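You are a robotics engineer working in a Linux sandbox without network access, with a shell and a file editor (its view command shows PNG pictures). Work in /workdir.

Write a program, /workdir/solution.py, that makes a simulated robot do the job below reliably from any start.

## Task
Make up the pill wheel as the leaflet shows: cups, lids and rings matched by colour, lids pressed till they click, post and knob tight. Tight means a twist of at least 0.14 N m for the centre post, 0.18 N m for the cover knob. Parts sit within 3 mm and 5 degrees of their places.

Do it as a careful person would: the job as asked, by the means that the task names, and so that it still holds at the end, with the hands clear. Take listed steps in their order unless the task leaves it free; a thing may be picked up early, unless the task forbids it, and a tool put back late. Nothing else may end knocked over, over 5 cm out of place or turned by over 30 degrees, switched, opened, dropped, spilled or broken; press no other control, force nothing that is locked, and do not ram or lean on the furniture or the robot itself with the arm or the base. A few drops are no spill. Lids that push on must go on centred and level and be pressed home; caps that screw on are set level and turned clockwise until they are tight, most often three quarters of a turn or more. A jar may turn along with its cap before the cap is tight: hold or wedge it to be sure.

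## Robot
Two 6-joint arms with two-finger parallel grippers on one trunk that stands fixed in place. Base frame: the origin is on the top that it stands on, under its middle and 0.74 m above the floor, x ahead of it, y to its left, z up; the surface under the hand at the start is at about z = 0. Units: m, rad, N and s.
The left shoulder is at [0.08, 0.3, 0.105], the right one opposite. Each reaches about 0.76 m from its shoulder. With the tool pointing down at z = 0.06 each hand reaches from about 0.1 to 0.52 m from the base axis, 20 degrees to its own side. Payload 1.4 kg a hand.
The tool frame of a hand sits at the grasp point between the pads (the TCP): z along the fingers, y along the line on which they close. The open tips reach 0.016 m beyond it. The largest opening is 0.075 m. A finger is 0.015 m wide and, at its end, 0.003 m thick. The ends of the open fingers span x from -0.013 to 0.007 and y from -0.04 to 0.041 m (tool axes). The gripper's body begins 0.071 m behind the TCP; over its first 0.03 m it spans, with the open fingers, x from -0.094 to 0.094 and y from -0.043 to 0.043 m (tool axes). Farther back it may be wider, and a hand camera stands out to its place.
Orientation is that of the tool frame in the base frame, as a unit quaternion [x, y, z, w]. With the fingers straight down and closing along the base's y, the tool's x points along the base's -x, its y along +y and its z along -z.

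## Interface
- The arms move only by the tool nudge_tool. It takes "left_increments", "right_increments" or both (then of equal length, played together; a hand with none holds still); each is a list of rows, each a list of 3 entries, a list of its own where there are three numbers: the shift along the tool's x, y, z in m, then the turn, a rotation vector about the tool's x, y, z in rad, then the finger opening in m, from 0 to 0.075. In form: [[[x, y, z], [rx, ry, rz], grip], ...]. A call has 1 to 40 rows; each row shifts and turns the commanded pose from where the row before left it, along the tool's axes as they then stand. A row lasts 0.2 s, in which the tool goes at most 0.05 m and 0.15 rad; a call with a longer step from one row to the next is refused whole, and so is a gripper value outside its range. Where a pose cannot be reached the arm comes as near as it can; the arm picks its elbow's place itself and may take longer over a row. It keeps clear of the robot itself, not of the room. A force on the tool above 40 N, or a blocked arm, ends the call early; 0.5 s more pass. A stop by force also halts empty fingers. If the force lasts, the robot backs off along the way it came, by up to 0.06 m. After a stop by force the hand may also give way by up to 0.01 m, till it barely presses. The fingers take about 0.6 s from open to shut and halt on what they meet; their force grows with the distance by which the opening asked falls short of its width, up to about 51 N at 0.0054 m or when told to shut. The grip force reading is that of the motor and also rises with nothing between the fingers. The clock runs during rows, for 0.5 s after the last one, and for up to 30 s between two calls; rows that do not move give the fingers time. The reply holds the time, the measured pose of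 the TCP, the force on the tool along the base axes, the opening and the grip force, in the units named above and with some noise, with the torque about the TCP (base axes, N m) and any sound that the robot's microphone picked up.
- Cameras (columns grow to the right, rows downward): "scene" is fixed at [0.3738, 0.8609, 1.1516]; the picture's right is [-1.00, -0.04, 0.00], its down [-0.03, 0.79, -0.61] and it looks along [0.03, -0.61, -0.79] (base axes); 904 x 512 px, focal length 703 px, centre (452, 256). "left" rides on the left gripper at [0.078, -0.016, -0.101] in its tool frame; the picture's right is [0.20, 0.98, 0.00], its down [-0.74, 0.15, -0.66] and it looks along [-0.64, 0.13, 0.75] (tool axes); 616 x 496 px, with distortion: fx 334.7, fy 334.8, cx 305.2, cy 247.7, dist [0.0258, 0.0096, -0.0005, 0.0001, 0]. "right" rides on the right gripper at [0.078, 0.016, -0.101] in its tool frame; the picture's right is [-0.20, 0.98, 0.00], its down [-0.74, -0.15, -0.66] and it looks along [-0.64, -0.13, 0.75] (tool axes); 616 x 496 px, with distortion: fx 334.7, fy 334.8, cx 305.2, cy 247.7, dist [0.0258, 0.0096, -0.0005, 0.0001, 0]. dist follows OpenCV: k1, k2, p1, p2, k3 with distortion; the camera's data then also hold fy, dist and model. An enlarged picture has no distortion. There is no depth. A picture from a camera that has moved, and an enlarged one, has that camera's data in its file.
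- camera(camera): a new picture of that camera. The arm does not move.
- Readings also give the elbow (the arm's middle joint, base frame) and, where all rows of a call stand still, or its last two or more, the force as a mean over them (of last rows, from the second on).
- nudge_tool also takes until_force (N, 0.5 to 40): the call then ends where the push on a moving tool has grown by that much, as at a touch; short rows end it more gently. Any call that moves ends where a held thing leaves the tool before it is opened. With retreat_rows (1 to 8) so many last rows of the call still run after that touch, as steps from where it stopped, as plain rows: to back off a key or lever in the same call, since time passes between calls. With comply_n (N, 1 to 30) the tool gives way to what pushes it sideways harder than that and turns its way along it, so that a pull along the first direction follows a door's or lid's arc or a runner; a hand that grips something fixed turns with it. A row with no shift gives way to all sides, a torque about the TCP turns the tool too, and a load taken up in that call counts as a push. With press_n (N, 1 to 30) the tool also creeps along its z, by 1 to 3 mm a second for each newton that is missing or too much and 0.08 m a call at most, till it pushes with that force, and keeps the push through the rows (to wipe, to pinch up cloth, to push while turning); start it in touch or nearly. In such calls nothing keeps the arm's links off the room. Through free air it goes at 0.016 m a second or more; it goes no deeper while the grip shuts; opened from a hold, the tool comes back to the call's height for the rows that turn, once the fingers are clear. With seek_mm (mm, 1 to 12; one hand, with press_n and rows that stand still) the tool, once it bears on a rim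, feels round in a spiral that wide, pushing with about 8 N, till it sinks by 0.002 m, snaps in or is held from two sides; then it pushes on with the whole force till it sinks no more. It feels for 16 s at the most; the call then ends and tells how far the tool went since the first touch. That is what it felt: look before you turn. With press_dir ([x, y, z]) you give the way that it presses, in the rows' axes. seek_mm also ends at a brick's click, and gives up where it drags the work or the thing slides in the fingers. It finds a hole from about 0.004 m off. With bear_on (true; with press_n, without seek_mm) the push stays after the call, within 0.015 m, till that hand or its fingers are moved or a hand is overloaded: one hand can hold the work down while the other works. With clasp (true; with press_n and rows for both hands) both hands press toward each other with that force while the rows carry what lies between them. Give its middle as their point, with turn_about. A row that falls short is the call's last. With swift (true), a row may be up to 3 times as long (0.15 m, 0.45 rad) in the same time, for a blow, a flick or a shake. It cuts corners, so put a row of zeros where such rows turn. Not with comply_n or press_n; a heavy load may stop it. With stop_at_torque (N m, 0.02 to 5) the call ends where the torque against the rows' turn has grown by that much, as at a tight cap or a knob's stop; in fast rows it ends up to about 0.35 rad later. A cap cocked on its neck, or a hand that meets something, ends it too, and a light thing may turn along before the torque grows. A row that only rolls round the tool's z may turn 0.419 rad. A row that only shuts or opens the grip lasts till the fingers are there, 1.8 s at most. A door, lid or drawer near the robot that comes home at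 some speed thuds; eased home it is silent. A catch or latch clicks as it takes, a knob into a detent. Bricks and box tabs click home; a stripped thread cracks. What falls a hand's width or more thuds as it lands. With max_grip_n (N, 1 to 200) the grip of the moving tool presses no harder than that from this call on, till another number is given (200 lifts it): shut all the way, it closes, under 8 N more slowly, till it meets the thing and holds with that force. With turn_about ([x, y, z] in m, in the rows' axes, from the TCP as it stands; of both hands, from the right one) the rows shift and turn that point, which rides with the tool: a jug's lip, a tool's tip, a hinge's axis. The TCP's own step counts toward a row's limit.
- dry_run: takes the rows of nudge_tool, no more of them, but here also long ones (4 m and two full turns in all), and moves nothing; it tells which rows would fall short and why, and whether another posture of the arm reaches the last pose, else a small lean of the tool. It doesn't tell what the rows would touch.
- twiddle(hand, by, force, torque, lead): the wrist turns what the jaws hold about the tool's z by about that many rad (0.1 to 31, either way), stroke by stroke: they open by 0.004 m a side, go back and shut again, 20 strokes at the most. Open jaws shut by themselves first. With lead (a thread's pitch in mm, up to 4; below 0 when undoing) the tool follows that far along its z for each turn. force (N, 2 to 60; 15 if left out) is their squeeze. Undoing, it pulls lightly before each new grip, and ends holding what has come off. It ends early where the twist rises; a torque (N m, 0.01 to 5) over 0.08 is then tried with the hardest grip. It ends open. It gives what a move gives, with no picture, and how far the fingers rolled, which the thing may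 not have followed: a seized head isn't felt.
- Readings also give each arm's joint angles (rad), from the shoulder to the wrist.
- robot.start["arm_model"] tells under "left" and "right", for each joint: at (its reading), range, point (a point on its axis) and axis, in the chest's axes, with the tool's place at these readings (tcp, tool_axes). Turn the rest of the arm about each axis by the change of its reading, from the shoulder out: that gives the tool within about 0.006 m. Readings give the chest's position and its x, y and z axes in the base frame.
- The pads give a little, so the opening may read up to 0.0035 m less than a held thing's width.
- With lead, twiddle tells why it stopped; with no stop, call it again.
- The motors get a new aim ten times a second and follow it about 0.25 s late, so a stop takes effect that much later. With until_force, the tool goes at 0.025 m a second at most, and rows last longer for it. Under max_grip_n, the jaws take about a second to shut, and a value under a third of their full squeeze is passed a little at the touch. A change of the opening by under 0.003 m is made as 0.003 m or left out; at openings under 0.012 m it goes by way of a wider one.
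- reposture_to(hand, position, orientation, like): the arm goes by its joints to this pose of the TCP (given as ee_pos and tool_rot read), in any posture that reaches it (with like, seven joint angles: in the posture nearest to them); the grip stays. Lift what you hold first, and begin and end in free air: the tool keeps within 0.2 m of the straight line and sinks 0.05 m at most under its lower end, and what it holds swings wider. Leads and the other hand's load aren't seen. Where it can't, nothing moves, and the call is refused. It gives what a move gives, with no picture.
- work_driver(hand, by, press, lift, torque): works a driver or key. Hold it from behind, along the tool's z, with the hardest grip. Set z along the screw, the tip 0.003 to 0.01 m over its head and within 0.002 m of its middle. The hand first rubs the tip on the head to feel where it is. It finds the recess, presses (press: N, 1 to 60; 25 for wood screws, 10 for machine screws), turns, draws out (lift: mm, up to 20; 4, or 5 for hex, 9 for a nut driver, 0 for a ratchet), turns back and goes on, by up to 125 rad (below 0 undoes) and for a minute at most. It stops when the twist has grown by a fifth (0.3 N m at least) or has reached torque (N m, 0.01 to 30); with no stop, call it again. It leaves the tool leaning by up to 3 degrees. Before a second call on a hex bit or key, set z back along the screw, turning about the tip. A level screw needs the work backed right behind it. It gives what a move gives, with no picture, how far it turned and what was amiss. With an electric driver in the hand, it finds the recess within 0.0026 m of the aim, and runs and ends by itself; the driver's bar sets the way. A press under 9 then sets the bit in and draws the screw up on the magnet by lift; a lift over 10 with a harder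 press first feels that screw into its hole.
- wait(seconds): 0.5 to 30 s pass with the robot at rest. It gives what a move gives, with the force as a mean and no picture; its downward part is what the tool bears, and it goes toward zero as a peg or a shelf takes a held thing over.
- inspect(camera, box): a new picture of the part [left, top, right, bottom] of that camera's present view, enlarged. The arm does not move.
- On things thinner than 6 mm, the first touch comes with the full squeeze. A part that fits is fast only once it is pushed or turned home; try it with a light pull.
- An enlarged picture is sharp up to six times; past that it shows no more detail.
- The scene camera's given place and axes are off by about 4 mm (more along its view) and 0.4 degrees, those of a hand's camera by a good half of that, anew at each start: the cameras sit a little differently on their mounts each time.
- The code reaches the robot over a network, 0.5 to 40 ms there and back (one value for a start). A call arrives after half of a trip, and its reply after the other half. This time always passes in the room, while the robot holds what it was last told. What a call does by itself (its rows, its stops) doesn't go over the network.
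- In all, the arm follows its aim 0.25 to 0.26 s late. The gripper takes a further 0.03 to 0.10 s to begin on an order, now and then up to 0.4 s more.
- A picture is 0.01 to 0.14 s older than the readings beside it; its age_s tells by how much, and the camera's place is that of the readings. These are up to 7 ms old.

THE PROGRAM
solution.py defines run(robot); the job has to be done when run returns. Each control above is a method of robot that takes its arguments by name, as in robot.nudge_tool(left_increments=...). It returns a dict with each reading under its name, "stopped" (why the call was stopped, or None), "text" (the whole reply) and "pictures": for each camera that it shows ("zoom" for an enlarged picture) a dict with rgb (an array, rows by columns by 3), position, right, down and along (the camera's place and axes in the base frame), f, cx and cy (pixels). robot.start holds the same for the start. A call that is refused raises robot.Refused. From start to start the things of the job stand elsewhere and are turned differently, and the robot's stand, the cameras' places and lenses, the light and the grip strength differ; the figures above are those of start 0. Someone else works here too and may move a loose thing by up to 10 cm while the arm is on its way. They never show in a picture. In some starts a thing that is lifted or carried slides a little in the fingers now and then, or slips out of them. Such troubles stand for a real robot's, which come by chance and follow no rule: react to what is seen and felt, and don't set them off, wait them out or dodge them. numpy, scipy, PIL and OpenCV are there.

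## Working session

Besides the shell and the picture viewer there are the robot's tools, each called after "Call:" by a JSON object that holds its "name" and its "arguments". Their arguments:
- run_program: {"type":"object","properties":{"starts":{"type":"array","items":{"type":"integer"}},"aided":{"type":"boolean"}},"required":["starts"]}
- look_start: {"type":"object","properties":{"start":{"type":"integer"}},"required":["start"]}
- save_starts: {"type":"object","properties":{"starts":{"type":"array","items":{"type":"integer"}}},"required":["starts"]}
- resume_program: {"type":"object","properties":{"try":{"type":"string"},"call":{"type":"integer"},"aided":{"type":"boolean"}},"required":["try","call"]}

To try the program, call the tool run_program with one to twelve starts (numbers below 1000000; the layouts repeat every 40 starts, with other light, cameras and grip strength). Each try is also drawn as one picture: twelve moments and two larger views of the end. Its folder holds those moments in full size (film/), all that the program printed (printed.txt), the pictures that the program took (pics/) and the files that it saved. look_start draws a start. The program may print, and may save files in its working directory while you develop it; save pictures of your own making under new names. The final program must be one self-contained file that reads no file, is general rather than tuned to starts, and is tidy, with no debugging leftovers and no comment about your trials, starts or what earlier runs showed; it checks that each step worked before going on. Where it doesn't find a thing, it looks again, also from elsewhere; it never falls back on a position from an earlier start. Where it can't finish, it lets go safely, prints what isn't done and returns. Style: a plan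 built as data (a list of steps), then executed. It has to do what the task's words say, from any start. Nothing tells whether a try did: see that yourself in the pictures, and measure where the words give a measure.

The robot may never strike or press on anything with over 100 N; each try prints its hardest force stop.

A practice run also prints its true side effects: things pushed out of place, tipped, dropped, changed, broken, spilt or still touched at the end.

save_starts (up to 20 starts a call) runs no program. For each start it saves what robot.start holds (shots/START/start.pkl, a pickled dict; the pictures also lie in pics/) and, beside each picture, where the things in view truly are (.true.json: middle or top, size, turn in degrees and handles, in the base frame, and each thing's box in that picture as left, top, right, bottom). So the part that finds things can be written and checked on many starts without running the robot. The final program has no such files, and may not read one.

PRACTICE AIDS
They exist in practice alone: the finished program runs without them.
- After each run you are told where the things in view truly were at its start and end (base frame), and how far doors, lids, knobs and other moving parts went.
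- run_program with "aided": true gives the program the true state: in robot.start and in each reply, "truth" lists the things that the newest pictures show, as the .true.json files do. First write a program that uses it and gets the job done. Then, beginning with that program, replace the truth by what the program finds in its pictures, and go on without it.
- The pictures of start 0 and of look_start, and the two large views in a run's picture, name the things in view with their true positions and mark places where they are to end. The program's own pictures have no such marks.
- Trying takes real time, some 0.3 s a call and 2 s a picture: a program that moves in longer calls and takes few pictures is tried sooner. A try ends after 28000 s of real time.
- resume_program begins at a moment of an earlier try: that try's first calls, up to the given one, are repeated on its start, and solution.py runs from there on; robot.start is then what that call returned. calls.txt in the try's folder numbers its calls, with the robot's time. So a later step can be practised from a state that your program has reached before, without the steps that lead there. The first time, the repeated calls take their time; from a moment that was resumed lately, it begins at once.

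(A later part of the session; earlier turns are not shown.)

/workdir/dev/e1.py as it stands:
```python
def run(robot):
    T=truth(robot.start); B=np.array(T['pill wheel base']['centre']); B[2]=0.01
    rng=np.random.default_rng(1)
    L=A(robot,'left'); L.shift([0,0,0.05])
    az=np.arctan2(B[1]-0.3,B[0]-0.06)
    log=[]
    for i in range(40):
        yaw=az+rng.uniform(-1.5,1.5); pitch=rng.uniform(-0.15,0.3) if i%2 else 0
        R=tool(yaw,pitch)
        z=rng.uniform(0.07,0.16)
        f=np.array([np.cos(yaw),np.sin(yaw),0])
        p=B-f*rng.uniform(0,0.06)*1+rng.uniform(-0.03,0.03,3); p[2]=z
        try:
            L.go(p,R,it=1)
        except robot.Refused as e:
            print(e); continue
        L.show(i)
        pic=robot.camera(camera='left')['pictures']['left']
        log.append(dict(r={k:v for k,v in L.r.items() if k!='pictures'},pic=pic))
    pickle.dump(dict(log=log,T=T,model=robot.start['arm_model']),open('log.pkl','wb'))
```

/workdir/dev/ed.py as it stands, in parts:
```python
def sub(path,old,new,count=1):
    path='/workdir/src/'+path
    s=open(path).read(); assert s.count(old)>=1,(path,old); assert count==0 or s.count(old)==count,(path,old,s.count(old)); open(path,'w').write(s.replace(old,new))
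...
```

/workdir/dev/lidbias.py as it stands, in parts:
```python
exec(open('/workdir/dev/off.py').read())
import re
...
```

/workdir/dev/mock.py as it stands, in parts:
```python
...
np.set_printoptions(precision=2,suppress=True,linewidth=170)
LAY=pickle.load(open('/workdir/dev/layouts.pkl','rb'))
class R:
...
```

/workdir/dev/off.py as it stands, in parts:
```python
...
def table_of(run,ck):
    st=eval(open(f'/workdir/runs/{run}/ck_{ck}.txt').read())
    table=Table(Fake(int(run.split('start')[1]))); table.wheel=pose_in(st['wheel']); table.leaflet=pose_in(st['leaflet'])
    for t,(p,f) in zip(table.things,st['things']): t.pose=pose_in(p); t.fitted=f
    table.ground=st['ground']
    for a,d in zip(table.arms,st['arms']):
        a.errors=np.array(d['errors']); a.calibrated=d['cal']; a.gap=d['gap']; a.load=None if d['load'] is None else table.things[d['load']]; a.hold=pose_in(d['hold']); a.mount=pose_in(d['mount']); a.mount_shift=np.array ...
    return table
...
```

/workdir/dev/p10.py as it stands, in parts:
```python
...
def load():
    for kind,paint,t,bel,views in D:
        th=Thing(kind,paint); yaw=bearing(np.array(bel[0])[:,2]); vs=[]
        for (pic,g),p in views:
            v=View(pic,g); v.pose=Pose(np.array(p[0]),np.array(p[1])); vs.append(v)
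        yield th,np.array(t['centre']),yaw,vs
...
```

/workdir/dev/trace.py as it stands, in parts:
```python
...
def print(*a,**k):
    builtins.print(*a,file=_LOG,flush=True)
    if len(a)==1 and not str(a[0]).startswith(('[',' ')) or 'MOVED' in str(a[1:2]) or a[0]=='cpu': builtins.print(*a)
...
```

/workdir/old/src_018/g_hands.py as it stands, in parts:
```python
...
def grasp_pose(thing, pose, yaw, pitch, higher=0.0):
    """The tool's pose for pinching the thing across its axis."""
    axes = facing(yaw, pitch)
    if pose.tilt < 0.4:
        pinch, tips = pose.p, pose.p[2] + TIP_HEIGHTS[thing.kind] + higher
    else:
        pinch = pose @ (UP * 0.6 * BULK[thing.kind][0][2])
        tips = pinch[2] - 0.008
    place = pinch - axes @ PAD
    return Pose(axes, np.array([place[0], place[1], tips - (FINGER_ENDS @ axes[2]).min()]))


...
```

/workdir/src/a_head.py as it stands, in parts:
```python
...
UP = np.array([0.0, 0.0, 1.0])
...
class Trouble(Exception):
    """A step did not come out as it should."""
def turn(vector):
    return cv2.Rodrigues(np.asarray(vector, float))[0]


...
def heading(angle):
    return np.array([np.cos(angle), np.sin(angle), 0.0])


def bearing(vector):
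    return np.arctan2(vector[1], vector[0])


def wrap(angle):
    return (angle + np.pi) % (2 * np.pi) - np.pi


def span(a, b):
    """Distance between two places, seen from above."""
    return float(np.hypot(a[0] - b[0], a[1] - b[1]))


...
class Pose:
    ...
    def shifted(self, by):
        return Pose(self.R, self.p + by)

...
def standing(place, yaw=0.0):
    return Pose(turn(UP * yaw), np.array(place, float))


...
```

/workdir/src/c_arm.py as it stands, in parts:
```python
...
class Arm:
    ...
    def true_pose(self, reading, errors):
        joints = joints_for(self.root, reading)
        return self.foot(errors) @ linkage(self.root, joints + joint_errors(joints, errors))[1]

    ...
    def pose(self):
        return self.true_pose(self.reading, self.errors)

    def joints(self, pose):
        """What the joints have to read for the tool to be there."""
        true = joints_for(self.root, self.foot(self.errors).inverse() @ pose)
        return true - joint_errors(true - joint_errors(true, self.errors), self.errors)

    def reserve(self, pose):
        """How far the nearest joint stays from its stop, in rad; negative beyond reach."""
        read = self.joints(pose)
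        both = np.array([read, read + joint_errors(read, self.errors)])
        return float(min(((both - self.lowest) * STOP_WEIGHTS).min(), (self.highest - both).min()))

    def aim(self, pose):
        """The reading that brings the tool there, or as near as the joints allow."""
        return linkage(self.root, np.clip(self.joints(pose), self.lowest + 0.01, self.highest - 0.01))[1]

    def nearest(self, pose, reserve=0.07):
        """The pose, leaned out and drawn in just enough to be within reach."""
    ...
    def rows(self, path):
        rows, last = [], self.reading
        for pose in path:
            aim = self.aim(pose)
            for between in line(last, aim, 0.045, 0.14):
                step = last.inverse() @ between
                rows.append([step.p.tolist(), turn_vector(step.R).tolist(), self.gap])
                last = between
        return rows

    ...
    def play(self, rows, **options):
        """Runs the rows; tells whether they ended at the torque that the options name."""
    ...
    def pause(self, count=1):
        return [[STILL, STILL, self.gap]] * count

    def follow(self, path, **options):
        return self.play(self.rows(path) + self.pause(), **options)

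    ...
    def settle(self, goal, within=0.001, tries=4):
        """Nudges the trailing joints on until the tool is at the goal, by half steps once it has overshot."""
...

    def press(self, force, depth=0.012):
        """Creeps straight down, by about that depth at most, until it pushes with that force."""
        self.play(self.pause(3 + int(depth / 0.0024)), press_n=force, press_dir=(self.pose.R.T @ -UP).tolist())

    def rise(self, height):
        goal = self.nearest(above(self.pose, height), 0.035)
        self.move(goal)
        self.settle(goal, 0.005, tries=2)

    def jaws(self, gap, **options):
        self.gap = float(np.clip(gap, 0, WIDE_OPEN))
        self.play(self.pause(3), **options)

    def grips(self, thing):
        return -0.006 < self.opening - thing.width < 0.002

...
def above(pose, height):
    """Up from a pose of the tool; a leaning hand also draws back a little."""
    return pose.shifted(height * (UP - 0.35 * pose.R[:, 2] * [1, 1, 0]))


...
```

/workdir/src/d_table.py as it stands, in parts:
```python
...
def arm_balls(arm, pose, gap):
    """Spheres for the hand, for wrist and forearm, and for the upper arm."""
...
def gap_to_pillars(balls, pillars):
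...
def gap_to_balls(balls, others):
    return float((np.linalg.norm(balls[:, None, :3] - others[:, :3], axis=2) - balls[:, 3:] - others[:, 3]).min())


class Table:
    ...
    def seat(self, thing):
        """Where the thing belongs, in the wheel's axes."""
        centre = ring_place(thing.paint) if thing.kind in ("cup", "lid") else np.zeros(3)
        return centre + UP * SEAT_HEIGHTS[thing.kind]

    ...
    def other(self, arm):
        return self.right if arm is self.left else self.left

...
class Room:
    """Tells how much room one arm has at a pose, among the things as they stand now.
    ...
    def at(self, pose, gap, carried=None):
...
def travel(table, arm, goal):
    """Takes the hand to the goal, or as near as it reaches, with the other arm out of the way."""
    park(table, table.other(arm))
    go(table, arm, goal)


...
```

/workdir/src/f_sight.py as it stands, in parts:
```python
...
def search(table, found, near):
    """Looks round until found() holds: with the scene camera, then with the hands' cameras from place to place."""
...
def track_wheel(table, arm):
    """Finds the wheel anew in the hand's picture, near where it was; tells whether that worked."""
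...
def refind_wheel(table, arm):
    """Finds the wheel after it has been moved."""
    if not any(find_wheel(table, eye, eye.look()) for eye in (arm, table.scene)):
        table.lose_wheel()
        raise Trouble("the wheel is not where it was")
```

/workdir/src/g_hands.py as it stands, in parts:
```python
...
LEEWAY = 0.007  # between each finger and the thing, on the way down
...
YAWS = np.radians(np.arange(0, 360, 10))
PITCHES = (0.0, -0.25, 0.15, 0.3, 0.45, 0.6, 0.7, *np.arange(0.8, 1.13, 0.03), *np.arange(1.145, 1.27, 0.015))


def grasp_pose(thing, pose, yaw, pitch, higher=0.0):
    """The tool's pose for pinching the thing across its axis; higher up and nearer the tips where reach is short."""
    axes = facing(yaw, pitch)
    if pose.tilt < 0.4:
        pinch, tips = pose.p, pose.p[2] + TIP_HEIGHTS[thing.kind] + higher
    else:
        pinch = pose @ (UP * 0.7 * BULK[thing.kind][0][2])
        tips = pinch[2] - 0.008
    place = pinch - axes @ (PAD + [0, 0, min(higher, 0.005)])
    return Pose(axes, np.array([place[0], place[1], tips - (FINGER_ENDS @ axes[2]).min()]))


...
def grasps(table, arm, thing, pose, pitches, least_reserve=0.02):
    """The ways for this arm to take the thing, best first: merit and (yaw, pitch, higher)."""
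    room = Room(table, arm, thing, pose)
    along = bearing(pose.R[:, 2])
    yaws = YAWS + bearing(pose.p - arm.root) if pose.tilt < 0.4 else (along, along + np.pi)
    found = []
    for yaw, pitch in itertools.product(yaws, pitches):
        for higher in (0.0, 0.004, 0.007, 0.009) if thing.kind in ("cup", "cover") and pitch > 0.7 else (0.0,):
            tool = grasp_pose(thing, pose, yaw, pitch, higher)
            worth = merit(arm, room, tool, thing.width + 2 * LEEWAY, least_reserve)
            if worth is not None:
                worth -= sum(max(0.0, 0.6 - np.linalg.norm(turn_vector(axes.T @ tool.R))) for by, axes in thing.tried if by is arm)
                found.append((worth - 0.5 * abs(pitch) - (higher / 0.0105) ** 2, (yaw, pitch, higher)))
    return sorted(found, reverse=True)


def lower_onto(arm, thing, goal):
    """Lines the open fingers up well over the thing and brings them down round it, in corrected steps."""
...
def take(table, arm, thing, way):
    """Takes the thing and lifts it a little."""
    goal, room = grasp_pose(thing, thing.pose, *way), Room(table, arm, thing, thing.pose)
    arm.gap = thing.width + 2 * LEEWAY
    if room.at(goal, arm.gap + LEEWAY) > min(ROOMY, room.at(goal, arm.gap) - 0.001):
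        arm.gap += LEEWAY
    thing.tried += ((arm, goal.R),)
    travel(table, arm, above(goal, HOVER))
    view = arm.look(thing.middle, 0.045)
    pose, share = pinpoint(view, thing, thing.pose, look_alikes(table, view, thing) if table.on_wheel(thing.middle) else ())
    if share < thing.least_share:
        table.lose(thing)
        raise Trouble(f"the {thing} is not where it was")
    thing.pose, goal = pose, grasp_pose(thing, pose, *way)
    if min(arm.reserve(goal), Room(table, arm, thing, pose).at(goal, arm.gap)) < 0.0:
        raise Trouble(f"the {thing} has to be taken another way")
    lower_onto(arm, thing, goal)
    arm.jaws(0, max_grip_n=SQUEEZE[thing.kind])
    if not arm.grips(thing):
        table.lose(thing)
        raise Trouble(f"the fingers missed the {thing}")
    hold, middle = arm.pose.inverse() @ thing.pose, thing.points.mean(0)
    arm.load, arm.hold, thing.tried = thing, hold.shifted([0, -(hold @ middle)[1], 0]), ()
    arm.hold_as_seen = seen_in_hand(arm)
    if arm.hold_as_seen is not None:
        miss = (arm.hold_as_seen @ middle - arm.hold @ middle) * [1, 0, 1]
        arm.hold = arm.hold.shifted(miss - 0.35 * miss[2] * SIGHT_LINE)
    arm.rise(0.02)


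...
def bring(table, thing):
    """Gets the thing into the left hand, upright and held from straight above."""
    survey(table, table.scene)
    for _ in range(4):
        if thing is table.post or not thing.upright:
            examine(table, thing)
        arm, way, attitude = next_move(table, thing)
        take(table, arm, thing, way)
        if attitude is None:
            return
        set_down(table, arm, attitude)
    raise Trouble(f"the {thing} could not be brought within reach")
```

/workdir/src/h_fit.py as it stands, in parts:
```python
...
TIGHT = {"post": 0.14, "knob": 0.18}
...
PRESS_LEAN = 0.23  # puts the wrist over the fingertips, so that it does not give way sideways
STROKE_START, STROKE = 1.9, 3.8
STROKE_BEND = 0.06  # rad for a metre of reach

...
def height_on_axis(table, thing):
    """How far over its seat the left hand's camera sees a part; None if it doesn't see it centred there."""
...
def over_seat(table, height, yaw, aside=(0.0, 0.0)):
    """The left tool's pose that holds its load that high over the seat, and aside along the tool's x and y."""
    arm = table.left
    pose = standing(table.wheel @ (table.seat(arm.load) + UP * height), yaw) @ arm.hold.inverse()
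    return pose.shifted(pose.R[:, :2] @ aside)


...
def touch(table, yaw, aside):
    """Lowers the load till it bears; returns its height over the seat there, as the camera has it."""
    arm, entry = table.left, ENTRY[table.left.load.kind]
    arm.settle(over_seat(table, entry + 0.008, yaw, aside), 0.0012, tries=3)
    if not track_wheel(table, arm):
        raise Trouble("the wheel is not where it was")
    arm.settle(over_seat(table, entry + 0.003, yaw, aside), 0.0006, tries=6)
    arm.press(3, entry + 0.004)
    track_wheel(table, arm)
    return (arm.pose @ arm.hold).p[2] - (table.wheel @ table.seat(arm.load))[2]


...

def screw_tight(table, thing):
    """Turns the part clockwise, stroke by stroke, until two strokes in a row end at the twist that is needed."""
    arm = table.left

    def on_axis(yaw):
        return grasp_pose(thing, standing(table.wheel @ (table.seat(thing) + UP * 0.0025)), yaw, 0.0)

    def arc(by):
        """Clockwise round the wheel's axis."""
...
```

View /workdir/view/a.png

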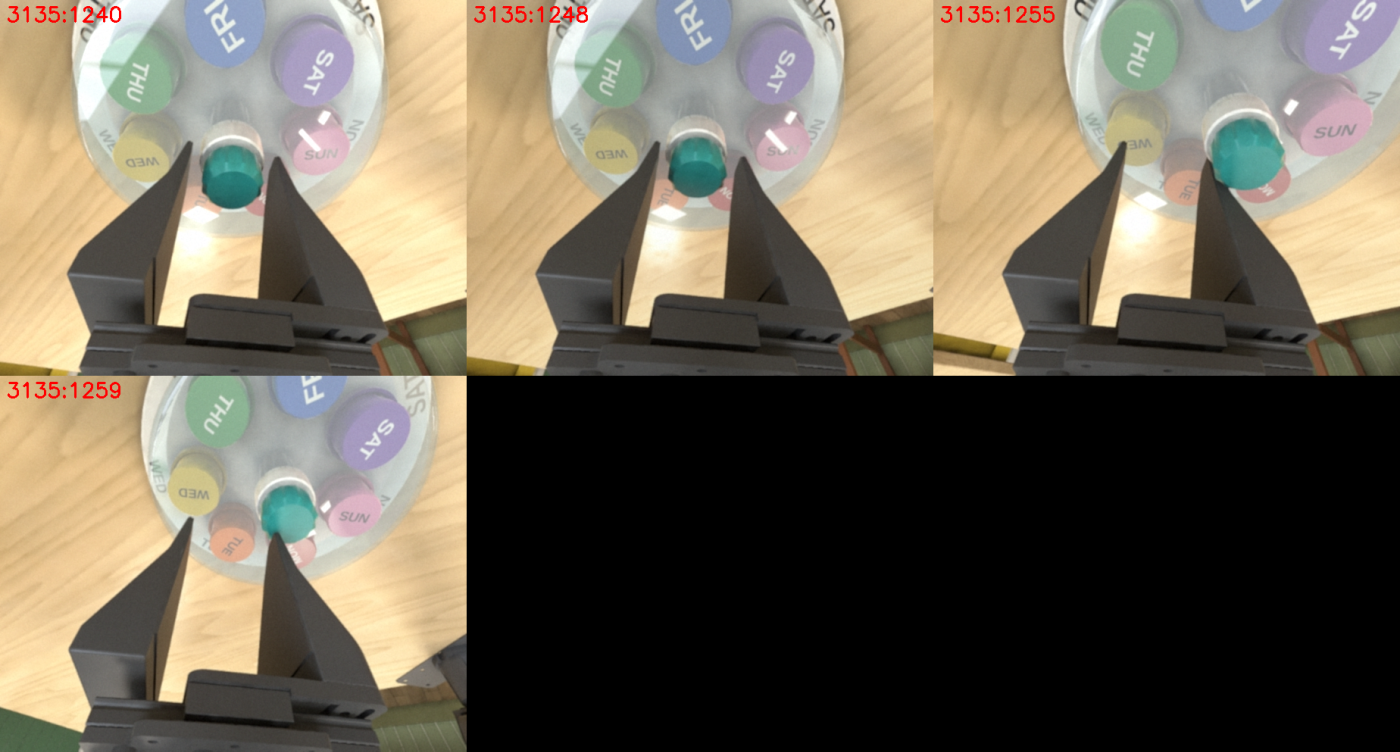

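```bash
cd /workdir && grep -c MOVED runs/047_start3135/trace.txt; grep MOVED runs/047_start3135/trace.txt | head -5; tail -12 runs/047_start3135/printed.txt | cut -c1-400; cat > /tmp/a.py <<'EOF'
exec(open('/workdir/dev/off.py').read())
table=table_of('047_start3135','knob'); arm=table.left
print(arm.errors*1000, table.wheel.p, span(table.wheel.p,arm.root))
for thing in (table.post,table.knob):
  for yaw in bearing(table.wheel.p-arm.root)+np.linspace(-2,2,11):
    g=grasp_pose(thing, standing(table.wheel @ (table.seat(thing) + UP * 0.0025)), yaw, 0.0)
    lean = turn(np.cross(UP, table.wheel.p - arm.root) * STROKE_BEND); h=Pose(lean@g.R,g.p)
    print(thing,'%.2f'%yaw,'res %.3f %.3f'%(arm.reserve(g),arm.reserve(h)),arm.joints(g),(arm.true_pose(arm.aim(g),arm.errors).p-g.p)*1000)
import pprint; pprint.pprint([(j['range']) for j in table.robot.start['arm_model']['left']['joints']] if 'joints' in table.robot.start['arm_model']['left'] else table.robot.start['arm_model']['left'])
EOF
python /tmp/a.py
```

```text
6
[ 164  197.8s]    MOVED orange cup lid [0.239, -0.141, 0.006] [0.188, -0.2, 0.006] -82.0 -83.0 0
[1254 1628.5s]    MOVED pill wheel base [0.429, 0.097, 0.013] [0.408, 0.095, 0.013]
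[1254 1628.5s]    MOVED red pill cup [0.405, 0.15, 0.028] [0.38, 0.146, 0.028] -171.0 -166.0 0
[1254 1628.5s]    MOVED orange pill cup [0.455, 0.149, 0.028] [0.429, 0.149, 0.028] -38.0 -33.0 0
[1254 1628.5s]    MOVED yellow pill cup [0.486, 0.109, 0.028] [0.464, 0.112, 0.028] -12.0 -7.0 0
[1254 1628.5s]    MOVED red pill cup [0.405, 0.15, 0.028] [0.38, 0.146, 0.028] -171.0 -166.0 0
[1254 1628.5s]    MOVED orange pill cup [0.455, 0.149, 0.028] [0.429, 0.149, 0.028] -38.0 -33.0 0
[1254 1628.5s]    MOVED yellow pill cup [0.486, 0.109, 0.028] [0.464, 0.112, 0.028] -12.0 -7.0 0
[1254 1628.5s]    MOVED pink pill cup [0.373, 0.111, 0.028] [0.351, 0.104, 0.028] -159.0 -154.0 0
screw the knob tight: the wheel is not where it was
screw the knob tight: the wheel is not where it was
screw the knob tight: the wheel is not where it was
screw the knob tight: the wheel is not where it was
screw the knob tight: the wheel is not where it was
screw the knob tight: the wheel is not where it was
Not done: screw the knob tight
cpu 202 calls 1276 time 1656.9
[ -1.57  -4.14   0.85 -43.28  -1.08  42.61   1.87  17.02   2.81  10.89   0.27   3.34   5.42   1.56 -11.71   2.99] [0.44 0.11 0.  ] 0.4237347825059565
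post -2.47 res 0.141 0.139 [-0.6   0.58  1.12  1.25 -0.01 -1.91] [ 0. -0.  0.]
post -2.07 res 0.238 0.195 [-0.61  0.65  1.    1.29 -0.01 -1.51] [ 0. -0. -0.]
post -1.67 res 0.184 0.138 [-0.59  0.73  0.86  1.35 -0.01 -1.12] [ 0. -0. -0.]
post -1.27 res 0.130 0.081 [-0.57  0.81  0.74  1.4  -0.01 -0.74] [ 0. -0. -0.]
post -0.87 res 0.090 0.037 [-0.54  0.86  0.64  1.44 -0.01 -0.38] [ 0. -0. -0.]
post -0.47 res 0.076 0.021 [-0.5   0.88  0.61  1.45 -0.01 -0.01] [ 0. -0. -0.]
post -0.07 res 0.095 0.043 [-0.46  0.85  0.65  1.43 -0.01  0.35] [ 0. -0. -0.]
post 0.33 res 0.139 0.091 [-0.43  0.8   0.76  1.39 -0.01  0.72] [ 0. -0. -0.]
post 0.73 res 0.194 0.149 [-0.41  0.72  0.89  1.34 -0.01  1.09] [ 0. -0. -0.]
post 1.13 res 0.247 0.204 [-0.4   0.64  1.02  1.28 -0.01  1.49] [ 0. -0.  0.]
post 1.53 res 0.116 0.115 [-0.4   0.57  1.14  1.24 -0.01  1.89] [ 0. -0.  0.]
knob -2.47 res 0.128 0.085 [-0.6   0.57  0.97  1.4  -0.01 -1.91] [ 0. -0.  0.]
knob -2.07 res 0.076 0.030 [-0.61  0.65  0.83  1.45 -0.01 -1.51] [ 0. -0. -0.]
knob -1.67 res 0.012 -0.039 [-0.59  0.75  0.68  1.52 -0.01 -1.12] [ 0. -0. -0.]
knob -1.27 res -0.058 -0.119 [-0.57  0.84  0.51  1.59 -0.01 -0.74] [13.74 -8.81 -1.72]
knob -0.87 res -0.120 -0.200 [-0.54  0.92  0.38  1.65 -0.01 -0.38] [ 27.01 -16.08  -3.36]
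knob -0.47 res -0.145 -0.242 [-0.5   0.94  0.32  1.67 -0.01 -0.01] [ 32.83 -17.91  -3.9 ]
knob -0.07 res -0.110 -0.186 [-0.46  0.91  0.4   1.64 -0.01  0.35] [ 26.   -12.96  -3.14]
knob 0.33 res -0.045 -0.104 [-0.43  0.83  0.54  1.58 -0.01  0.72] [12.02 -5.51 -1.39]
knob 0.73 res 0.024 -0.025 [-0.41  0.73  0.7   1.51 -0.01  1.09] [ 0. -0. -0.]
knob 1.13 res 0.086 0.041 [-0.4   0.64  0.86  1.44 -0.01  1.49] [ 0. -0.  0.]
knob 1.53 res 0.116 0.093 [-0.4   0.56  0.99  1.39 -0.01  1.89] [ 0. -0.  0.]
{'at': [0.00681, 0.45082, 0.0, 1.29521, 1.43152, 1.56434, 0.00681],
 'axis': [[0.0, 0.0, -1.0],
          [0.0068, 1.0, 0.0],
          [0.0, 0.0, 0.0],
          [0.0068, 1.0, 0.0],
          [0.0068, 1.0, 0.0],
          [0.9993, -0.0068, -0.036],
          [0.036, 0.0062, 0.9993]],
 'point': [[0.06, 0.3, -0.0409],
           [0.08, 0.2998, 0.0],
           [0.08, 0.2998, 0.0],
           [0.195, 0.2991, 0.2377],
           [0.4467, 0.2974, 0.254],
           [0.4835, 0.2971, 0.1787],
           [0.4428, 0.2972, 0.1448]],
 'range': [[-2.58309, 3.01942],
           [-1.53589, 2.05949],
           [0.0, 0.0],
           [0.03491, 3.05433],
           [-1.53589, 1.53589],
           [0.03491, 3.10669],
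           [-2.05949, 2.05949]],
 'slides': [False, False, False, False, False, False, False],
 'tcp': [0.3941, 0.2964, 0.0155],
 'tool_axes': [[-0.9994, -0.0001, 0.036],
               [-0.0003, 1.0, -0.0062],
               [-0.036, -0.0062, -0.9993]]}
```

```bash
cd /workdir && grep -l "MOVED pill wheel base" runs/*/trace.txt; ls runs/*/trace.txt | wc -l; grep -h "MOVED" runs/*/trace.txt | grep -v dolly | sed 's/.*MOVED //; s/ \[.*//' | sort | uniq -c | sort -rn; grep -H "take .* blue lid" runs/*start*003/trace.txt runs/*start1043/trace.txt 2>/dev/null| cut -c1-150; ls -t runs/047_start3123/ck* | head -3; grep -E "^\[.{13}\] place" runs/047_start3123/trace.txt | tail -8; cat > /tmp/a.py <<'EOF'
exec(open('/workdir/dev/off.py').read())
LAY=pickle.load(open('/workdir/dev/layouts.pkl','rb'))
print(sorted((round(span(LAY[n]['wheel'][0],(0.06,0.3)),3),n) for n in range(40)))
EOF
python /tmp/a.py
```

```text
runs/047_start3135/trace.txt
50
      4 red pill cup
      4 centre post
      3 pink pill cup
      2 yellow pill cup
      2 pink cup lid
      2 orange pill cup
      2 blue pill cup
      1 yellow cup lid
      1 purple pill cup
      1 purple cup lid
      1 pill wheel base
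      1 orange cup lid
      1 green pill cup
      1 clear cover
runs/047_start3123/ck_purple_lid.txt
runs/047_start3123/ck_orange_lid.txt
runs/047_start3123/ck_green_lid.txt
[(0.204, 10), (0.206, 32), (0.244, 30), (0.245, 16), (0.249, 19), (0.25, 35), (0.26, 34), (0.269, 29), (0.269, 38), (0.271, 6), (0.272, 33), (0.276, 11), (0.277, 9), (0.277, 17), (0.278, 20), (0.283, 18), (0.285, 24), (0.302, 13), (0.314, 28), (0.315, 27), (0.328, 36), (0.332, 23), (0.335, 1), (0.335, 26), (0.337, 3), (0.34, 37), (0.347, 39), (0.35, 8), (0.354, 21), (0.36, 2), (0.367, 5), (0.369, 12), (0.375, 4), (0.379, 7), (0.394, 0), (0.399, 25), (0.401, 31), (0.403, 22), (0.412, 14), (0.421, 15)]
```

```bash
cd /workdir && cat > /tmp/a.py <<'EOF'
exec(open('/workdir/dev/off.py').read())
table=table_of('047_start3123','purple_lid'); lid=table.lids['blue']
print(lid.pose.p, table.left.errors[6:9], table.right.errors*1000)
for t in table.things:
    if not t.fitted: print(t,t.pose.p)
for arm in table.arms:
  room=Room(table,arm,lid,lid.pose)
  for pitch in (0.3,0.15,0,-0.25,-0.4,-0.55):
    out=[]
    for yaw in YAWS+bearing(lid.pose.p-arm.root):
        g=grasp_pose(lid,lid.pose,yaw,pitch); r=arm.reserve(g)
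        if r>0.0:
            h,f,u=arm_balls(arm,g,0.05); m=np.vstack([h,f]); g2=arm.nearest(above(g,0.025),0.02)
            out.append('%d:r%.2f/%.0f,%.0f(p%.0f s%.0f)'%(np.degrees(yaw)%360,r,room.at(g,0.05)*1000,room.at(g2,0.05)*1000,gap_to_pillars(m,room.pillars)*1000,1000*(gap_to_balls(np.vstack([h,f[:2]]),u)-0.025)))
    print(arm.side,pitch,*[o for o in out if int(o.split('/')[1].split(',')[0])>-12])
EOF
python /tmp/a.py; grep -h "blue lid" runs/04[01]_start3003/printed.txt runs/041_start3003/trace.txt | head; ls -d runs/*start* | awk -Fstart '$2%40==3'
```

```text
[-0.04 -0.26  0.  ] [-0.    0.01 -0.01] [  0.92  23.89  -6.03 -35.3    2.54  38.01 -10.35  -0.47   0.11  -1.63 -14.96   7.78  10.02   2.67  -5.61 -18.79]
blue lid [-0.04 -0.26  0.  ]
cover [ 0.63  0.15 -0.  ]
knob [ 0.23 -0.2  -0.  ]
left 0.3
left 0.15
left 0
left -0.25
left -0.4
left -0.55
right 0.3
right 0.15 120:r0.36/-9,-13(p16 s-9) 130:r0.35/-9,-4(p10 s-9)
right 0 110:r0.40/-5,-10(p18 s-5) 120:r0.41/3,-2(p23 s3) 130:r0.42/-9,-6(p9 s-9)
right -0.25 90:r0.42/-6,-11(p16 s-6) 100:r0.42/2,-2(p25 s2) 110:r0.42/10,8(p30 s10) 120:r0.42/5,10(p26 s5) 130:r0.42/-6,-0(p17 s-6)
right -0.4 80:r0.41/-6,-12(p14 s-6) 90:r0.40/2,-2(p23 s2) 100:r0.40/11,8(p29 s11) 110:r0.39/15,18(p30 s15) 120:r0.38/7,12(p31 s7) 130:r0.38/-1,4(p28 s-1) 140:r0.37/-9,-4(p22 s-9)
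right -0.55 160:r0.25/-9,-9(p33 s-9) 250:r0.03/-7,-14(p15 s-7) 70:r0.40/-7,-14(p7 s-7) 80:r0.39/1,-4(p11 s1) 90:r0.37/11,7(p19 s11) 100:r0.36/15,18(p28 s20) 110:r0.34/15,18(p31 s18) 120:r0.33/12,12(p31 s12) 130:r0.32/7,6(p32 s7) 140:r0.31/1,1(p34 s1) 150:r0.31/-4,-4(p36 s-4)
       blue lid: off [ 2.47 -0.21 -0.35] tilt 0/0
runs/040_start3003
runs/041_start3003
runs/047_start3123
```

```bash
cd /workdir && cat > dev/strokes.py <<'EOF'
import re,glob,sys,pickle,numpy as np
LAY=pickle.load(open('/workdir/dev/layouts.pkl','rb')); rows=[]
for f in sorted(sum((glob.glob(f'/workdir/runs/{p}*/trace.txt') for p in sys.argv[1:]),[])):
    n=int(f.split('start')[1].split('/')[0]); w=LAY[n%40]['wheel'][0]; r=np.hypot(w[0]-0.06,w[1]-0.3); cur=None; D={}
    for l in open(f):
        m=re.search(r'screw_tight (\w+)',l)
        if m: cur=m[1]
        m=re.search(r'off (\S+) wheel (\S+)',l)
        if m and 'stroke' in l: D.setdefault(cur,[]).append((float(m[1]),float(m[2])))
    rows.append((r,f.split('/')[3],' | '.join(f"{k} {' '.join('%.0f'%a for a,b in v)} dyaw {(v[-1][1]-v[0][1]+180)%360-180:.0f}" for k,v in D.items())))
for r in sorted(rows): print('%.3f'%r[0],*r[1:])
EOF
python dev/strokes.py 039 04
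```

```text
0.206 047_start3152 post 1 1 1 1 1 1 2 1 dyaw 1 | knob 1 0 1 0 1 0 1 1 1 1 0 0 dyaw 1
0.244 041_start3030 post 0 1 1 1 1 0 1 0 dyaw 1 | knob 1 1 2 1 0 1 0 1 1 0 2 1 dyaw 3
0.269 039_start2029 post 0 1 1 1 1 1 2 2 dyaw 1 | knob 1 0 0 0 1 0 0 0 1 1 1 0 dyaw 1
0.276 039_start2011 post 0 0 1 1 0 1 1 2 dyaw 1 | knob 0 1 0 1 2 1 1 1 1 1 5 dyaw 2
0.277 039_start2017 post 0 0 1 1 0 0 2 3 dyaw 1 | knob 2 1 1 1 2 0 0 1 1 3 1 dyaw 1
0.278 039_start2020 post 1 1 1 0 1 1 2 1 dyaw 1 | knob 2 2 1 1 1 0 0 1 2 2 1 dyaw 1
0.283 039_start2018 post 2 0 1 1 1 1 2 2 dyaw 1 | knob 1 1 1 1 1 1 1 1 1 2 1 dyaw 1
0.285 039_start2024 post 0 0 1 1 0 1 2 1 dyaw 0 | knob 0 0 0 1 2 2 1 1 0 0 1 dyaw 0
0.285 047_start3144 post 1 0 1 1 1 1 2 1 dyaw 1 | knob 0 1 0 0 0 1 0 0 0 2 1 dyaw 1
0.302 039_start2013 post 1 1 2 1 1 0 3 2 dyaw 1 | knob 0 0 1 2 1 1 2 2 2 2 2 dyaw 1
0.314 039_start2028 post 0 1 0 1 0 0 2 1 dyaw 1 | knob 1 1 2 2 2 1 0 1 1 1 2 dyaw 0
0.315 039_start2027 post 1 1 0 1 0 1 2 2 dyaw 0 | knob 1 0 0 0 0 1 1 0 2 2 1 dyaw 1
0.315 047_start3147 post 1 0 0 1 0 0 2 4 dyaw 1 | knob 1 0 1 1 0 1 1 0 1 1 1 dyaw 0
0.328 041_start3036 
0.328 047_start3156 post 0 1 2 2 1 0 2 3 dyaw -0 | knob 0 0 0 1 1 1 2 1 1 1 4 5 dyaw -2
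0.337 041_start3003 
0.337 047_start3123 post 2 1 1 1 0 0 2 1 dyaw -1
0.347 041_start3039 post 1 2 2 1 1 2 4 2 dyaw 2
0.347 047_start3159 post 1 1 0 0 1 0 2 5 dyaw -1 | knob 1 1 1 1 0 1 2 1 1 1 3 dyaw 0
0.354 039_start2021 post 1 1 1 1 1 0 2 4 dyaw -4 | knob 0 2 1 2 2 2 0 1 1 1 3 2 dyaw -6
0.367 047_start3125 post 0 2 1 0 1 1 2 4 dyaw 1 | knob 0 1 1 0 0 0 2 1 1 2 5 dyaw 1
0.375 047_start3124 post 2 0 1 1 1 0 4 5 dyaw -0
0.379 041_start3007 post 1 0 1 1 0 1 2 3 dyaw -1 | knob 0 0 0 1 1 0 1 1 1 1 1 2 dyaw -1
0.379 046_start3007 
0.379 047_start3127 post 0 1 2 1 1 0 4 2 dyaw -0 | knob 0 0 1 1 1 1 1 1 1 2 6 dyaw -0
0.399 039_start2025 post 1 1 3 2 1 1 1 3 dyaw -4 | knob 1 3 3 0 0 1 1 1 3 2 1 1 dyaw -1
0.399 047_start3145 post 1 2 2 2 1 2 2 3 dyaw -4
0.401 047_start3151 post 0 1 1 1 1 1 2 2 dyaw -1 | knob 1 1 0 0 0 1 1 0 0 2 5 dyaw 0
0.421 039_start2015 post 4 3 4 1 3 4 6 5 dyaw -10 | knob 2 2 0 1 1 2 1 1 0 1 0 5 dyaw 1
0.421 047_start3135 post 3 8 6 4 1 1 6 5 dyaw -12 | knob 0 1 1 1 2 1 2 2 0 2 dyaw -2
```

```bash
cd /workdir && cat dev/ed.py && cat > /tmp/e.py <<'EOF'
exec(open('/workdir/dev/ed.py').read())
s=open('/workdir/src/h_fit.py').read()
i=s.index('def screw_tight')
s=s[:i]+'''def round_the_axis(table, thing, pitch, first, last):
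    """The left tool's poses as it turns round a screwed part, from one angle to another; at 0 it faces outward."""
    seat, out = standing(table.wheel @ (table.seat(thing) + UP * 0.0025)), bearing(table.wheel.p - table.left.root)
    return [grasp_pose(thing, seat, out + angle, pitch) for angle in np.linspace(first, last, int(abs(last - first) / 0.12) + 2)]


def stroke(table, thing, pitch, swing):
    """A clockwise turn. The push that holds the wheel still bends the arm up, so the hand leans against that."""
    lean = turn(np.cross(UP, table.wheel.p - table.left.root) * STROKE_BEND)
    return [Pose(lean @ pose.R, pose.p) for pose in round_the_axis(table, thing, pitch, swing, -swing)]


def widest_stroke(table, thing):
    """The fingers' pitch, and the swing to either side, that the joints allow."""
    for swing, pitch in itertools.product((1.9, 1.7, 1.3, 0.9), (0.0, 0.04, 0.08, 0.12, 0.18, 0.25, 0.35)):
        if all(table.left.reserve(pose) > 0.06 for pose in stroke(table, thing, pitch, swing)):
            return pitch, swing
    raise Trouble(f"the hand cannot turn the {thing}")


def screw_tight(table, thing):
    """Turns the part clockwise, stroke by stroke, until two strokes in a row end at the twist that is needed."""
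    arm = table.left
    pitch, swing = widest_stroke(table, thing)

    def start():
        return round_the_axis(table, thing, pitch, swing, swing)[0]

    arm.gap = thing.width + 2 * LEEWAY
    travel(table, arm, above(start(), 0.03))
    confirm_wheel(table, arm)
    lower_onto(arm, thing, start())
    stops = 0
    for _ in range(int(MOST_TURNS * np.pi / swing)):
        confirm_wheel(table, arm)
        arm.settle(start(), 0.001, tries=3)
        arm.jaws(0, max_grip_n=45)
        if not arm.grips(thing):
            raise Trouble(f"the fingers missed the {thing}")
        path = [pose.shifted(UP * (arm.pose.p - pose.p)) for pose in stroke(table, thing, pitch, swing)[1:]]
        stopped = arm.follow(path, press_n=9, press_dir=arm.downward(), stop_at_torque=TIGHT[thing.kind] + 0.08)
        arm.press(1, 0.0)
        arm.jaws(thing.width + 2 * LEEWAY)
        stops = stops + 1 if stopped else 0
        if stops == 2:
            break
        angle = wrap(bearing(-arm.pose.R[:, 0]) - bearing(table.wheel.p - arm.root))
        arm.follow(round_the_axis(table, thing, pitch, angle, swing)[1:])
    arm.rise(0.03)
    if stops < 2 or (height_on_axis(table, thing) or 0.0) > 0.0025:
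        raise Trouble(f"the {thing} is not tight")


'''
open('/workdir/src/h_fit.py','w').write(s)
sub('h_fit.py','STROKE_START, STROKE = 1.9, 3.8\n','MOST_TURNS = 10\n')
sub('h_fit.py','''    if not track_wheel(table, arm):
        raise Trouble("the wheel is not where it was")
    arm.settle(over_seat(table, entry + 0.003''','''    confirm_wheel(table, arm)
    arm.settle(over_seat(table, entry + 0.003''')
sub('h_fit.py','''    if not track_wheel(table, arm):
        refind_wheel(table, arm)
        raise Trouble("the wheel has been moved")
''','''    confirm_wheel(table, arm)
''')
s=open('/workdir/src/f_sight.py').read()
s+='''def confirm_wheel(table, arm):
    if not track_wheel(table, arm):
        refind_wheel(table, arm)
        raise Trouble("the wheel has been moved")


'''
open('/workdir/src/f_sight.py','w').write(s)
sub('c_arm.py','''    def press(self, force, depth=0.012):
        """Creeps straight down, by about that depth at most, until it pushes with that force."""
        self.play(self.pause(3 + int(depth / 0.0024)), press_n=force, press_dir=(self.pose.R.T @ -UP).tolist())
''','''    def downward(self):
        return (self.pose.R.T @ -UP).tolist()

    def press(self, force, depth=0.012):
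        """Creeps straight down, by about that depth at most, until it pushes with that force."""
        self.play(self.pause(3 + int(depth / 0.0024)), press_n=force, press_dir=self.downward())
''')
sub('c_arm.py','''            aim = self.aim(pose)
            for between''','''            aim = self.aim(self.nearest(pose, -0.01))
            for between''')
# grasps
sub('g_hands.py','''PITCHES = (0.0, -0.25, 0.15, 0.3, 0.45, 0.6, 0.7, *np.arange(0.8, 1.13, 0.03), *np.arange(1.145, 1.27, 0.015))


def grasp_pose(thing, pose, yaw, pitch, higher=0.0):
    """The tool's pose for pinching the thing across its axis; higher up and nearer the tips where reach is short."""
''','''PITCHES = np.array([-0.55, -0.4, -0.25, 0.0, 0.15, 0.3, 0.45, 0.6, 0.7, *np.arange(0.8, 1.13, 0.03), *np.arange(1.145, 1.27, 0.015)])
STEEP = 0.75
STRETCHES = ((0.0, 0.0), (0.002, 0.0), (0.004, 0.0), (0.007, 0.0), (0.007, 0.002), (0.008, 0.004))  # higher, shorter
FAR = 0.72  # from an arm's foot


def grasp_pose(thing, pose, yaw, pitch, higher=0.0, shorter=0.0):
    """The tool's pose for pinching the thing across its axis; higher up and nearer the tips where reach is short."""
''')
sub('g_hands.py','min(higher, 0.005)','shorter')
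sub('g_hands.py','merit and (yaw, pitch, higher).','merit and (yaw, pitch, higher, shorter).')
sub('g_hands.py','''        for higher in (0.0, 0.004, 0.007, 0.009) if thing.kind in ("cup", "cover") and pitch > 0.7 else (0.0,):
            tool = grasp_pose(thing, pose, yaw, pitch, higher)
''','''        for higher, shorter in STRETCHES if thing.kind in ("cup", "cover") and pitch > STEEP else STRETCHES[:1]:
            tool = grasp_pose(thing, pose, yaw, pitch, higher, shorter)
''')
sub('g_hands.py','''found.append((worth - 0.5 * abs(pitch) - (higher / 0.0105) ** 2, (yaw, pitch, higher)))''',
'''found.append((worth - 0.5 * abs(pitch) - (higher / 0.009) ** 2 - 400 * shorter, (yaw, pitch, higher, shorter)))''')
sub('g_hands.py','''    thing.pose, goal = pose, grasp_pose(thing, pose, *way)
''','''    if thing.upright and way[1] > STEEP:
        ways = grasps(table, arm, thing, pose, PITCHES[abs(PITCHES - way[1]) < 0.13])
        way = next((other for _, other in ways if abs(wrap(other[0] - way[0])) < 0.09), way)
    thing.pose, goal = pose, grasp_pose(thing, pose, *way)
''')
sub('g_hands.py','''        if thing is table.post or not thing.upright:
''','''        if thing is table.post or not thing.upright or all(span(thing.middle, arm.root) > FAR for arm in table.arms):
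''')
EOF
python /tmp/e.py; cat > /tmp/a.py <<'EOF'
exec(open('/workdir/dev/off.py').read())
table=table_of('047_start3135','knob'); arm=table.left
w=table.wheel; out=heading(bearing(w.p-arm.root))
for r in (0.2,0.25,0.3,0.34,0.36,0.38,0.40,0.424,0.45,0.48):
    table.wheel=Pose(w.R,arm.root+r*out); print(r,[widest_stroke(table,t) for t in (table.post,table.knob)])
table=table_of('047_start3124','orange_lid'); arm=table.left; c=table.cover; out=heading(bearing(c.pose.p-arm.root))
for c in (table.cover,table.cups['red']):
  if c.kind=='cup': table.cover.pose=None
  for d in np.arange(0.68,0.76,0.005):
    c.pose=standing(arm.root+d*out+UP*0.002); g=grasps(table,arm,c,c.pose,PITCHES[PITCHES>0.8])
    if g: p=grasp_pose(c,c.pose,*g[0][1]); print(c,'%.3f'%d,np.array(g[0][1])*[1,1,1000,1000],'res %.2f room %.1f'%(arm.reserve(p),1000*Room(table,arm,c,c.pose).at(p,0.048)))
EOF
OMP_NUM_THREADS=1 python /tmp/a.py
```

```text
def sub(path,old,new,count=1):
    path='/workdir/src/'+path
    s=open(path).read(); assert s.count(old)>=1,(path,old); assert count==0 or s.count(old)==count,(path,old,s.count(old)); open(path,'w').write(s.replace(old,new))
def between(path,start,end,new):
    path='/workdir/src/'+path
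    s=open(path).read(); i=s.index(start); j=len(s) if end is None else s.index(end,i); open(path,'w').write(s[:i]+new+s[j:])
0.2 [(0.0, 1.9), (0.0, 1.9)]
0.25 [(0.0, 1.9), (0.0, 1.9)]
0.3 [(0.0, 1.9), (0.0, 1.9)]
0.34 [(0.0, 1.9), (0.0, 1.9)]
0.36 [(0.0, 1.9), (0.0, 1.9)]
0.38 [(0.0, 1.9), (0.04, 1.9)]
0.4 [(0.0, 1.9), (0.08, 1.9)]
0.424 [(0.04, 1.9), (0.18, 1.3)]
0.45 [(0.12, 1.9), (0.25, 0.9)]
0.48 [(0.25, 0.9), (0.35, 0.9)]
cover 0.680 [-0.27  0.98  0.    0.  ] res 0.15 room 18.2
cover 0.685 [-0.27  1.01  0.    0.  ] res 0.16 room 18.1
cover 0.690 [-0.27  1.04  0.    0.  ] res 0.17 room 18.1
cover 0.695 [-0.27  1.07  0.    0.  ] res 0.17 room 18.1
cover 0.700 [-0.27  1.1   0.    0.  ] res 0.18 room 18.0
cover 0.705 [-0.27  1.1   0.    0.  ] res 0.15 room 18.0
cover 0.710 [-0.27  1.15  0.    0.  ] res 0.17 room 17.9
cover 0.715 [-0.27  1.16  0.    0.  ] res 0.16 room 17.9
cover 0.720 [-0.27  1.17  0.    0.  ] res 0.14 room 17.9
cover 0.725 [-0.27  1.19  2.    0.  ] res 0.12 room 17.9
cover 0.730 [-0.27  1.19  2.    0.  ] res 0.08 room 17.9
cover 0.735 [-0.27  1.2   4.    0.  ] res 0.05 room 17.4
cover 0.740 [-0.27  1.23  7.    0.  ] res 0.04 room 13.5
cover 0.745 [-0.27  1.25  7.    2.  ] res 0.03 room 7.0
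red cup 0.680 [-0.27  0.95  0.    0.  ] res 0.15 room 19.7
red cup 0.685 [-0.27  0.95  0.    0.  ] res 0.12 room 19.7
red cup 0.690 [-0.27  0.98  2.    0.  ] res 0.13 room 12.5
red cup 0.695 [-0.27  0.98  2.    0.  ] res 0.08 room 12.5
red cup 0.700 [-0.27  1.01  7.    0.  ] res 0.09 room 14.3
red cup 0.705 [-0.27  1.01  7.    0.  ] res 0.02 room 14.3
red cup 0.710 [-0.27  1.04  8.    4.  ] res 0.08 room 4.1
```

```bash
cd /workdir && cat > /tmp/e.py <<'EOF'
exec(open('/workdir/dev/ed.py').read())
sub('g_hands.py','''STRETCHES = ((0.0, 0.0), (0.002, 0.0), (0.004, 0.0), (0.007, 0.0), (0.007, 0.002), (0.008, 0.004))  # higher, shorter
''','''STRETCHES = {  # how much higher up and nearer the tips a steeply leaning hand may pinch
    "cup": np.array([(0, 0), (2, 0), (5, 0), (7, 0), (10, 0), (10, 2), (10, 4)]) / 1000,
    "cover": np.array([(0, 0), (2, 0), (4, 0), (7, 0), (7, 2), (7, 4)]) / 1000,
}
''')
sub('g_hands.py','''across its axis; higher up and nearer the tips where reach is short."""''','''across its axis."""''')
sub('g_hands.py','''STRETCHES if thing.kind in ("cup", "cover") and pitch > STEEP else STRETCHES[:1]:''','''STRETCHES[thing.kind] if thing.kind in STRETCHES and pitch > STEEP else [(0.0, 0.0)]:''')
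sub('g_hands.py','''(higher / 0.009) ** 2''','''(higher / 0.01) ** 2''')
sub('g_hands.py','FAR = 0.72','FAR = 0.7')
EOF
python /tmp/e.py; cat > /tmp/b.py <<'EOF'
exec(open('/workdir/dev/off.py').read())
LAY=pickle.load(open('/workdir/dev/layouts.pkl','rb'))
for n in range(40):
    for k,(p,a) in LAY[n].items():
        d=min(span(p,(0.06,0.3)),span(p,(0.06,-0.3)))
        if k not in('wheel','leaflet') and d>(0.70 if k=='cover' else 0.63): print(n,k,'%.3f'%d,np.round(p,3))
import re
for f in sorted(glob.glob('/workdir/shots/*/pics/*scene*.true.json')):
    n=int(f.split('/')[3])
    if n%40 in(25,39):
        T=json.load(open(f)); T=T if isinstance(T,list) else T['things']
        print(n,[(t['name'],t['centre']) for t in T if t['name'] in('green pill cup','clear cover')])
EOF
python /tmp/b.py; OMP_NUM_THREADS=1 python /tmp/a.py | grep "^red"; grep -h "\[.*\] \[.*\]$" runs/047*/trace.txt | grep -E "^\[.{13}\]  +-> \[" | cut -c18-150 | head -24
```

```text
2 green cup 0.638 [0.69 0.4  0.  ]
4 cover 0.722 [0.75 0.1  0.  ]
5 yellow cup 0.678 [0.74 0.31 0.  ]
5 green cup 0.649 [0.69 0.43 0.  ]
5 cover 0.737 [0.78 0.13 0.  ]
7 yellow cup 0.640 [0.7  0.33 0.  ]
7 cover 0.709 [0.76 0.18 0.  ]
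11 cover 0.705 [0.73 0.08 0.  ]
13 cover 0.707 [0.75 0.16 0.  ]
15 yellow cup 0.651 [0.71 0.37 0.  ]
15 cover 0.734 [0.78 0.18 0.  ]
17 green cup 0.676 [0.73 0.33 0.  ]
17 cover 0.706 [0.74 0.11 0.  ]
21 yellow cup 0.636 [0.69 0.33 0.  ]
22 yellow cup 0.648 [0.7  0.41 0.  ]
23 green cup 0.635 [0.68 0.44 0.  ]
23 cover 0.701 [0.75 0.16 0.  ]
24 cover 0.734 [0.75 0.05 0.  ]
25 yellow cup 0.709 [0.77 0.32 0.  ]
25 green cup 0.717 [0.76 0.45 0.  ]
25 cover 0.745 [0.75 0.02 0.  ]
31 cover 0.744 [0.79 0.14 0.  ]
36 yellow cup 0.634 [0.68 0.46 0.  ]
36 green cup 0.630 [0.65 0.53 0.  ]
37 green cup 0.640 [0.67 0.48 0.  ]
39 yellow cup 0.639 [0.69 0.21 0.  ]
39 cover 0.737 [0.75 0.04 0.  ]
1025 [('green pill cup', [0.762, 0.445, 0.014]), ('clear cover', [0.75, 0.02, 0.029])]
1039 [('green pill cup', [0.587, 0.344, 0.014]), ('clear cover', [0.751, 0.045, 0.029])]
1065 [('clear cover', [0.75, 0.02, 0.029])]
1079 [('green pill cup', [0.587, 0.344, 0.014]), ('clear cover', [0.751, 0.045, 0.029])]
25 [('green pill cup', [0.762, 0.445, 0.014]), ('clear cover', [0.75, 0.02, 0.029])]
39 [('green pill cup', [0.587, 0.344, 0.014]), ('clear cover', [0.751, 0.045, 0.029])]
red cup 0.680 [-0.27  0.95  0.    0.  ] res 0.15 room 19.7
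red cup 0.685 [-0.27  0.95  0.    0.  ] res 0.12 room 19.7
red cup 0.690 [-0.27  0.98  2.    0.  ] res 0.13 room 12.5
red cup 0.695 [-0.27  0.98  2.    0.  ] res 0.08 room 12.5
red cup 0.700 [-0.27  1.01  7.    0.  ] res 0.09 room 14.3
red cup 0.705 [-0.27  1.01  7.    0.  ] res 0.02 room 14.3
red cup 0.710 [-0.27  1.04 10.    0.  ] res 0.03 room 10.1
```

```bash
cd /workdir && cat > /tmp/a.py <<'EOF'
exec(open('/workdir/dev/off.py').read())
table=table_of('047_start3124','orange_lid'); arm=table.left; c=table.cover; out=heading(bearing(c.pose.p-arm.root)); print(arm.errors*1000); arm.errors*=0
for c in (table.cover,table.cups['red']):
  if c.kind=='cup': table.cover.pose=None
  for d in np.arange(0.70,0.78,0.005):
    c.pose=standing(arm.root+d*out+UP*0.002); g=grasps(table,arm,c,c.pose,PITCHES[PITCHES>0.8])
    if g: p=grasp_pose(c,c.pose,*g[0][1]); print(c,'%.3f'%d,np.array(g[0][1])*[1,1,1000,1000],'res %.2f room %.1f'%(arm.reserve(p),1000*Room(table,arm,c,c.pose).at(p,0.048)),arm.joints(p))
EOF
OMP_NUM_THREADS=1 python /tmp/a.py
```

```text
[  5.95  -8.1   -7.25 -59.13   2.49 -14.73  -9.82   2.62   2.36   7.11   9.08   6.36   3.48  -5.93  -4.29  -2.38]
cover 0.700 [-0.27  1.04  0.    0.  ] res 0.16 room 18.1 [-0.27  1.09  0.49  0.27  0.    0.  ]
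cover 0.705 [-0.27  1.07  0.    0.  ] res 0.17 room 18.1 [-0.27  1.1   0.51  0.22 -0.   -0.  ]
cover 0.710 [-0.27  1.1   0.    0.  ] res 0.17 room 18.0 [-0.27  1.1   0.53  0.17 -0.    0.  ]
cover 0.715 [-0.27  1.15  0.    0.  ] res 0.19 room 17.9 [-0.27  1.1   0.58  0.08 -0.    0.  ]
cover 0.720 [-0.27  1.15  0.    0.  ] res 0.16 room 17.9 [-0.27  1.13  0.51  0.12  0.    0.  ]
cover 0.725 [-0.27  1.16  0.    0.  ] res 0.15 room 17.9 [-0.27  1.16  0.47  0.11  0.    0.  ]
cover 0.730 [-0.27  1.19  2.    0.  ] res 0.15 room 17.9 [-0.27  1.17  0.47  0.07 -0.    0.  ]
cover 0.735 [-0.27  1.19  2.    0.  ] res 0.11 room 17.9 [-0.27  1.21  0.38  0.12 -0.    0.  ]
cover 0.740 [-0.27  1.19  2.    0.  ] res 0.07 room 17.9 [-0.27  1.27  0.26  0.18 -0.    0.  ]
cover 0.745 [-0.27  1.2   4.    0.  ] res 0.03 room 17.4 [-0.27  1.32  0.16  0.21 -0.    0.  ]
cover 0.750 [-0.27  1.23  4.    0.  ] res 0.02 room 4.5 [-0.27  1.34  0.16  0.17 -0.    0.  ]
cover 0.755 [-0.27  1.25  7.    4.  ] res 0.04 room 7.0 [-0.27  1.32  0.19  0.14  0.   -0.  ]
red cup 0.700 [-0.27  0.98  2.    0.  ] res 0.12 room 12.5 [-0.27  1.19  0.39  0.34  0.    0.  ]
red cup 0.705 [-0.27  0.98  2.    0.  ] res 0.07 room 12.5 [-0.27  1.25  0.27  0.4   0.    0.  ]
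red cup 0.710 [-0.27  1.01  7.    0.  ] res 0.07 room 14.3 [-0.27  1.24  0.28  0.37  0.    0.  ]
red cup 0.715 [-0.27  1.04 10.    0.  ] res 0.08 room 10.1 [-0.27  1.24  0.3   0.32  0.    0.  ]
red cup 0.720 [-0.27  1.04 10.    2.  ] res 0.04 room 10.1 [-0.27  1.29  0.2   0.37  0.    0.  ]
```

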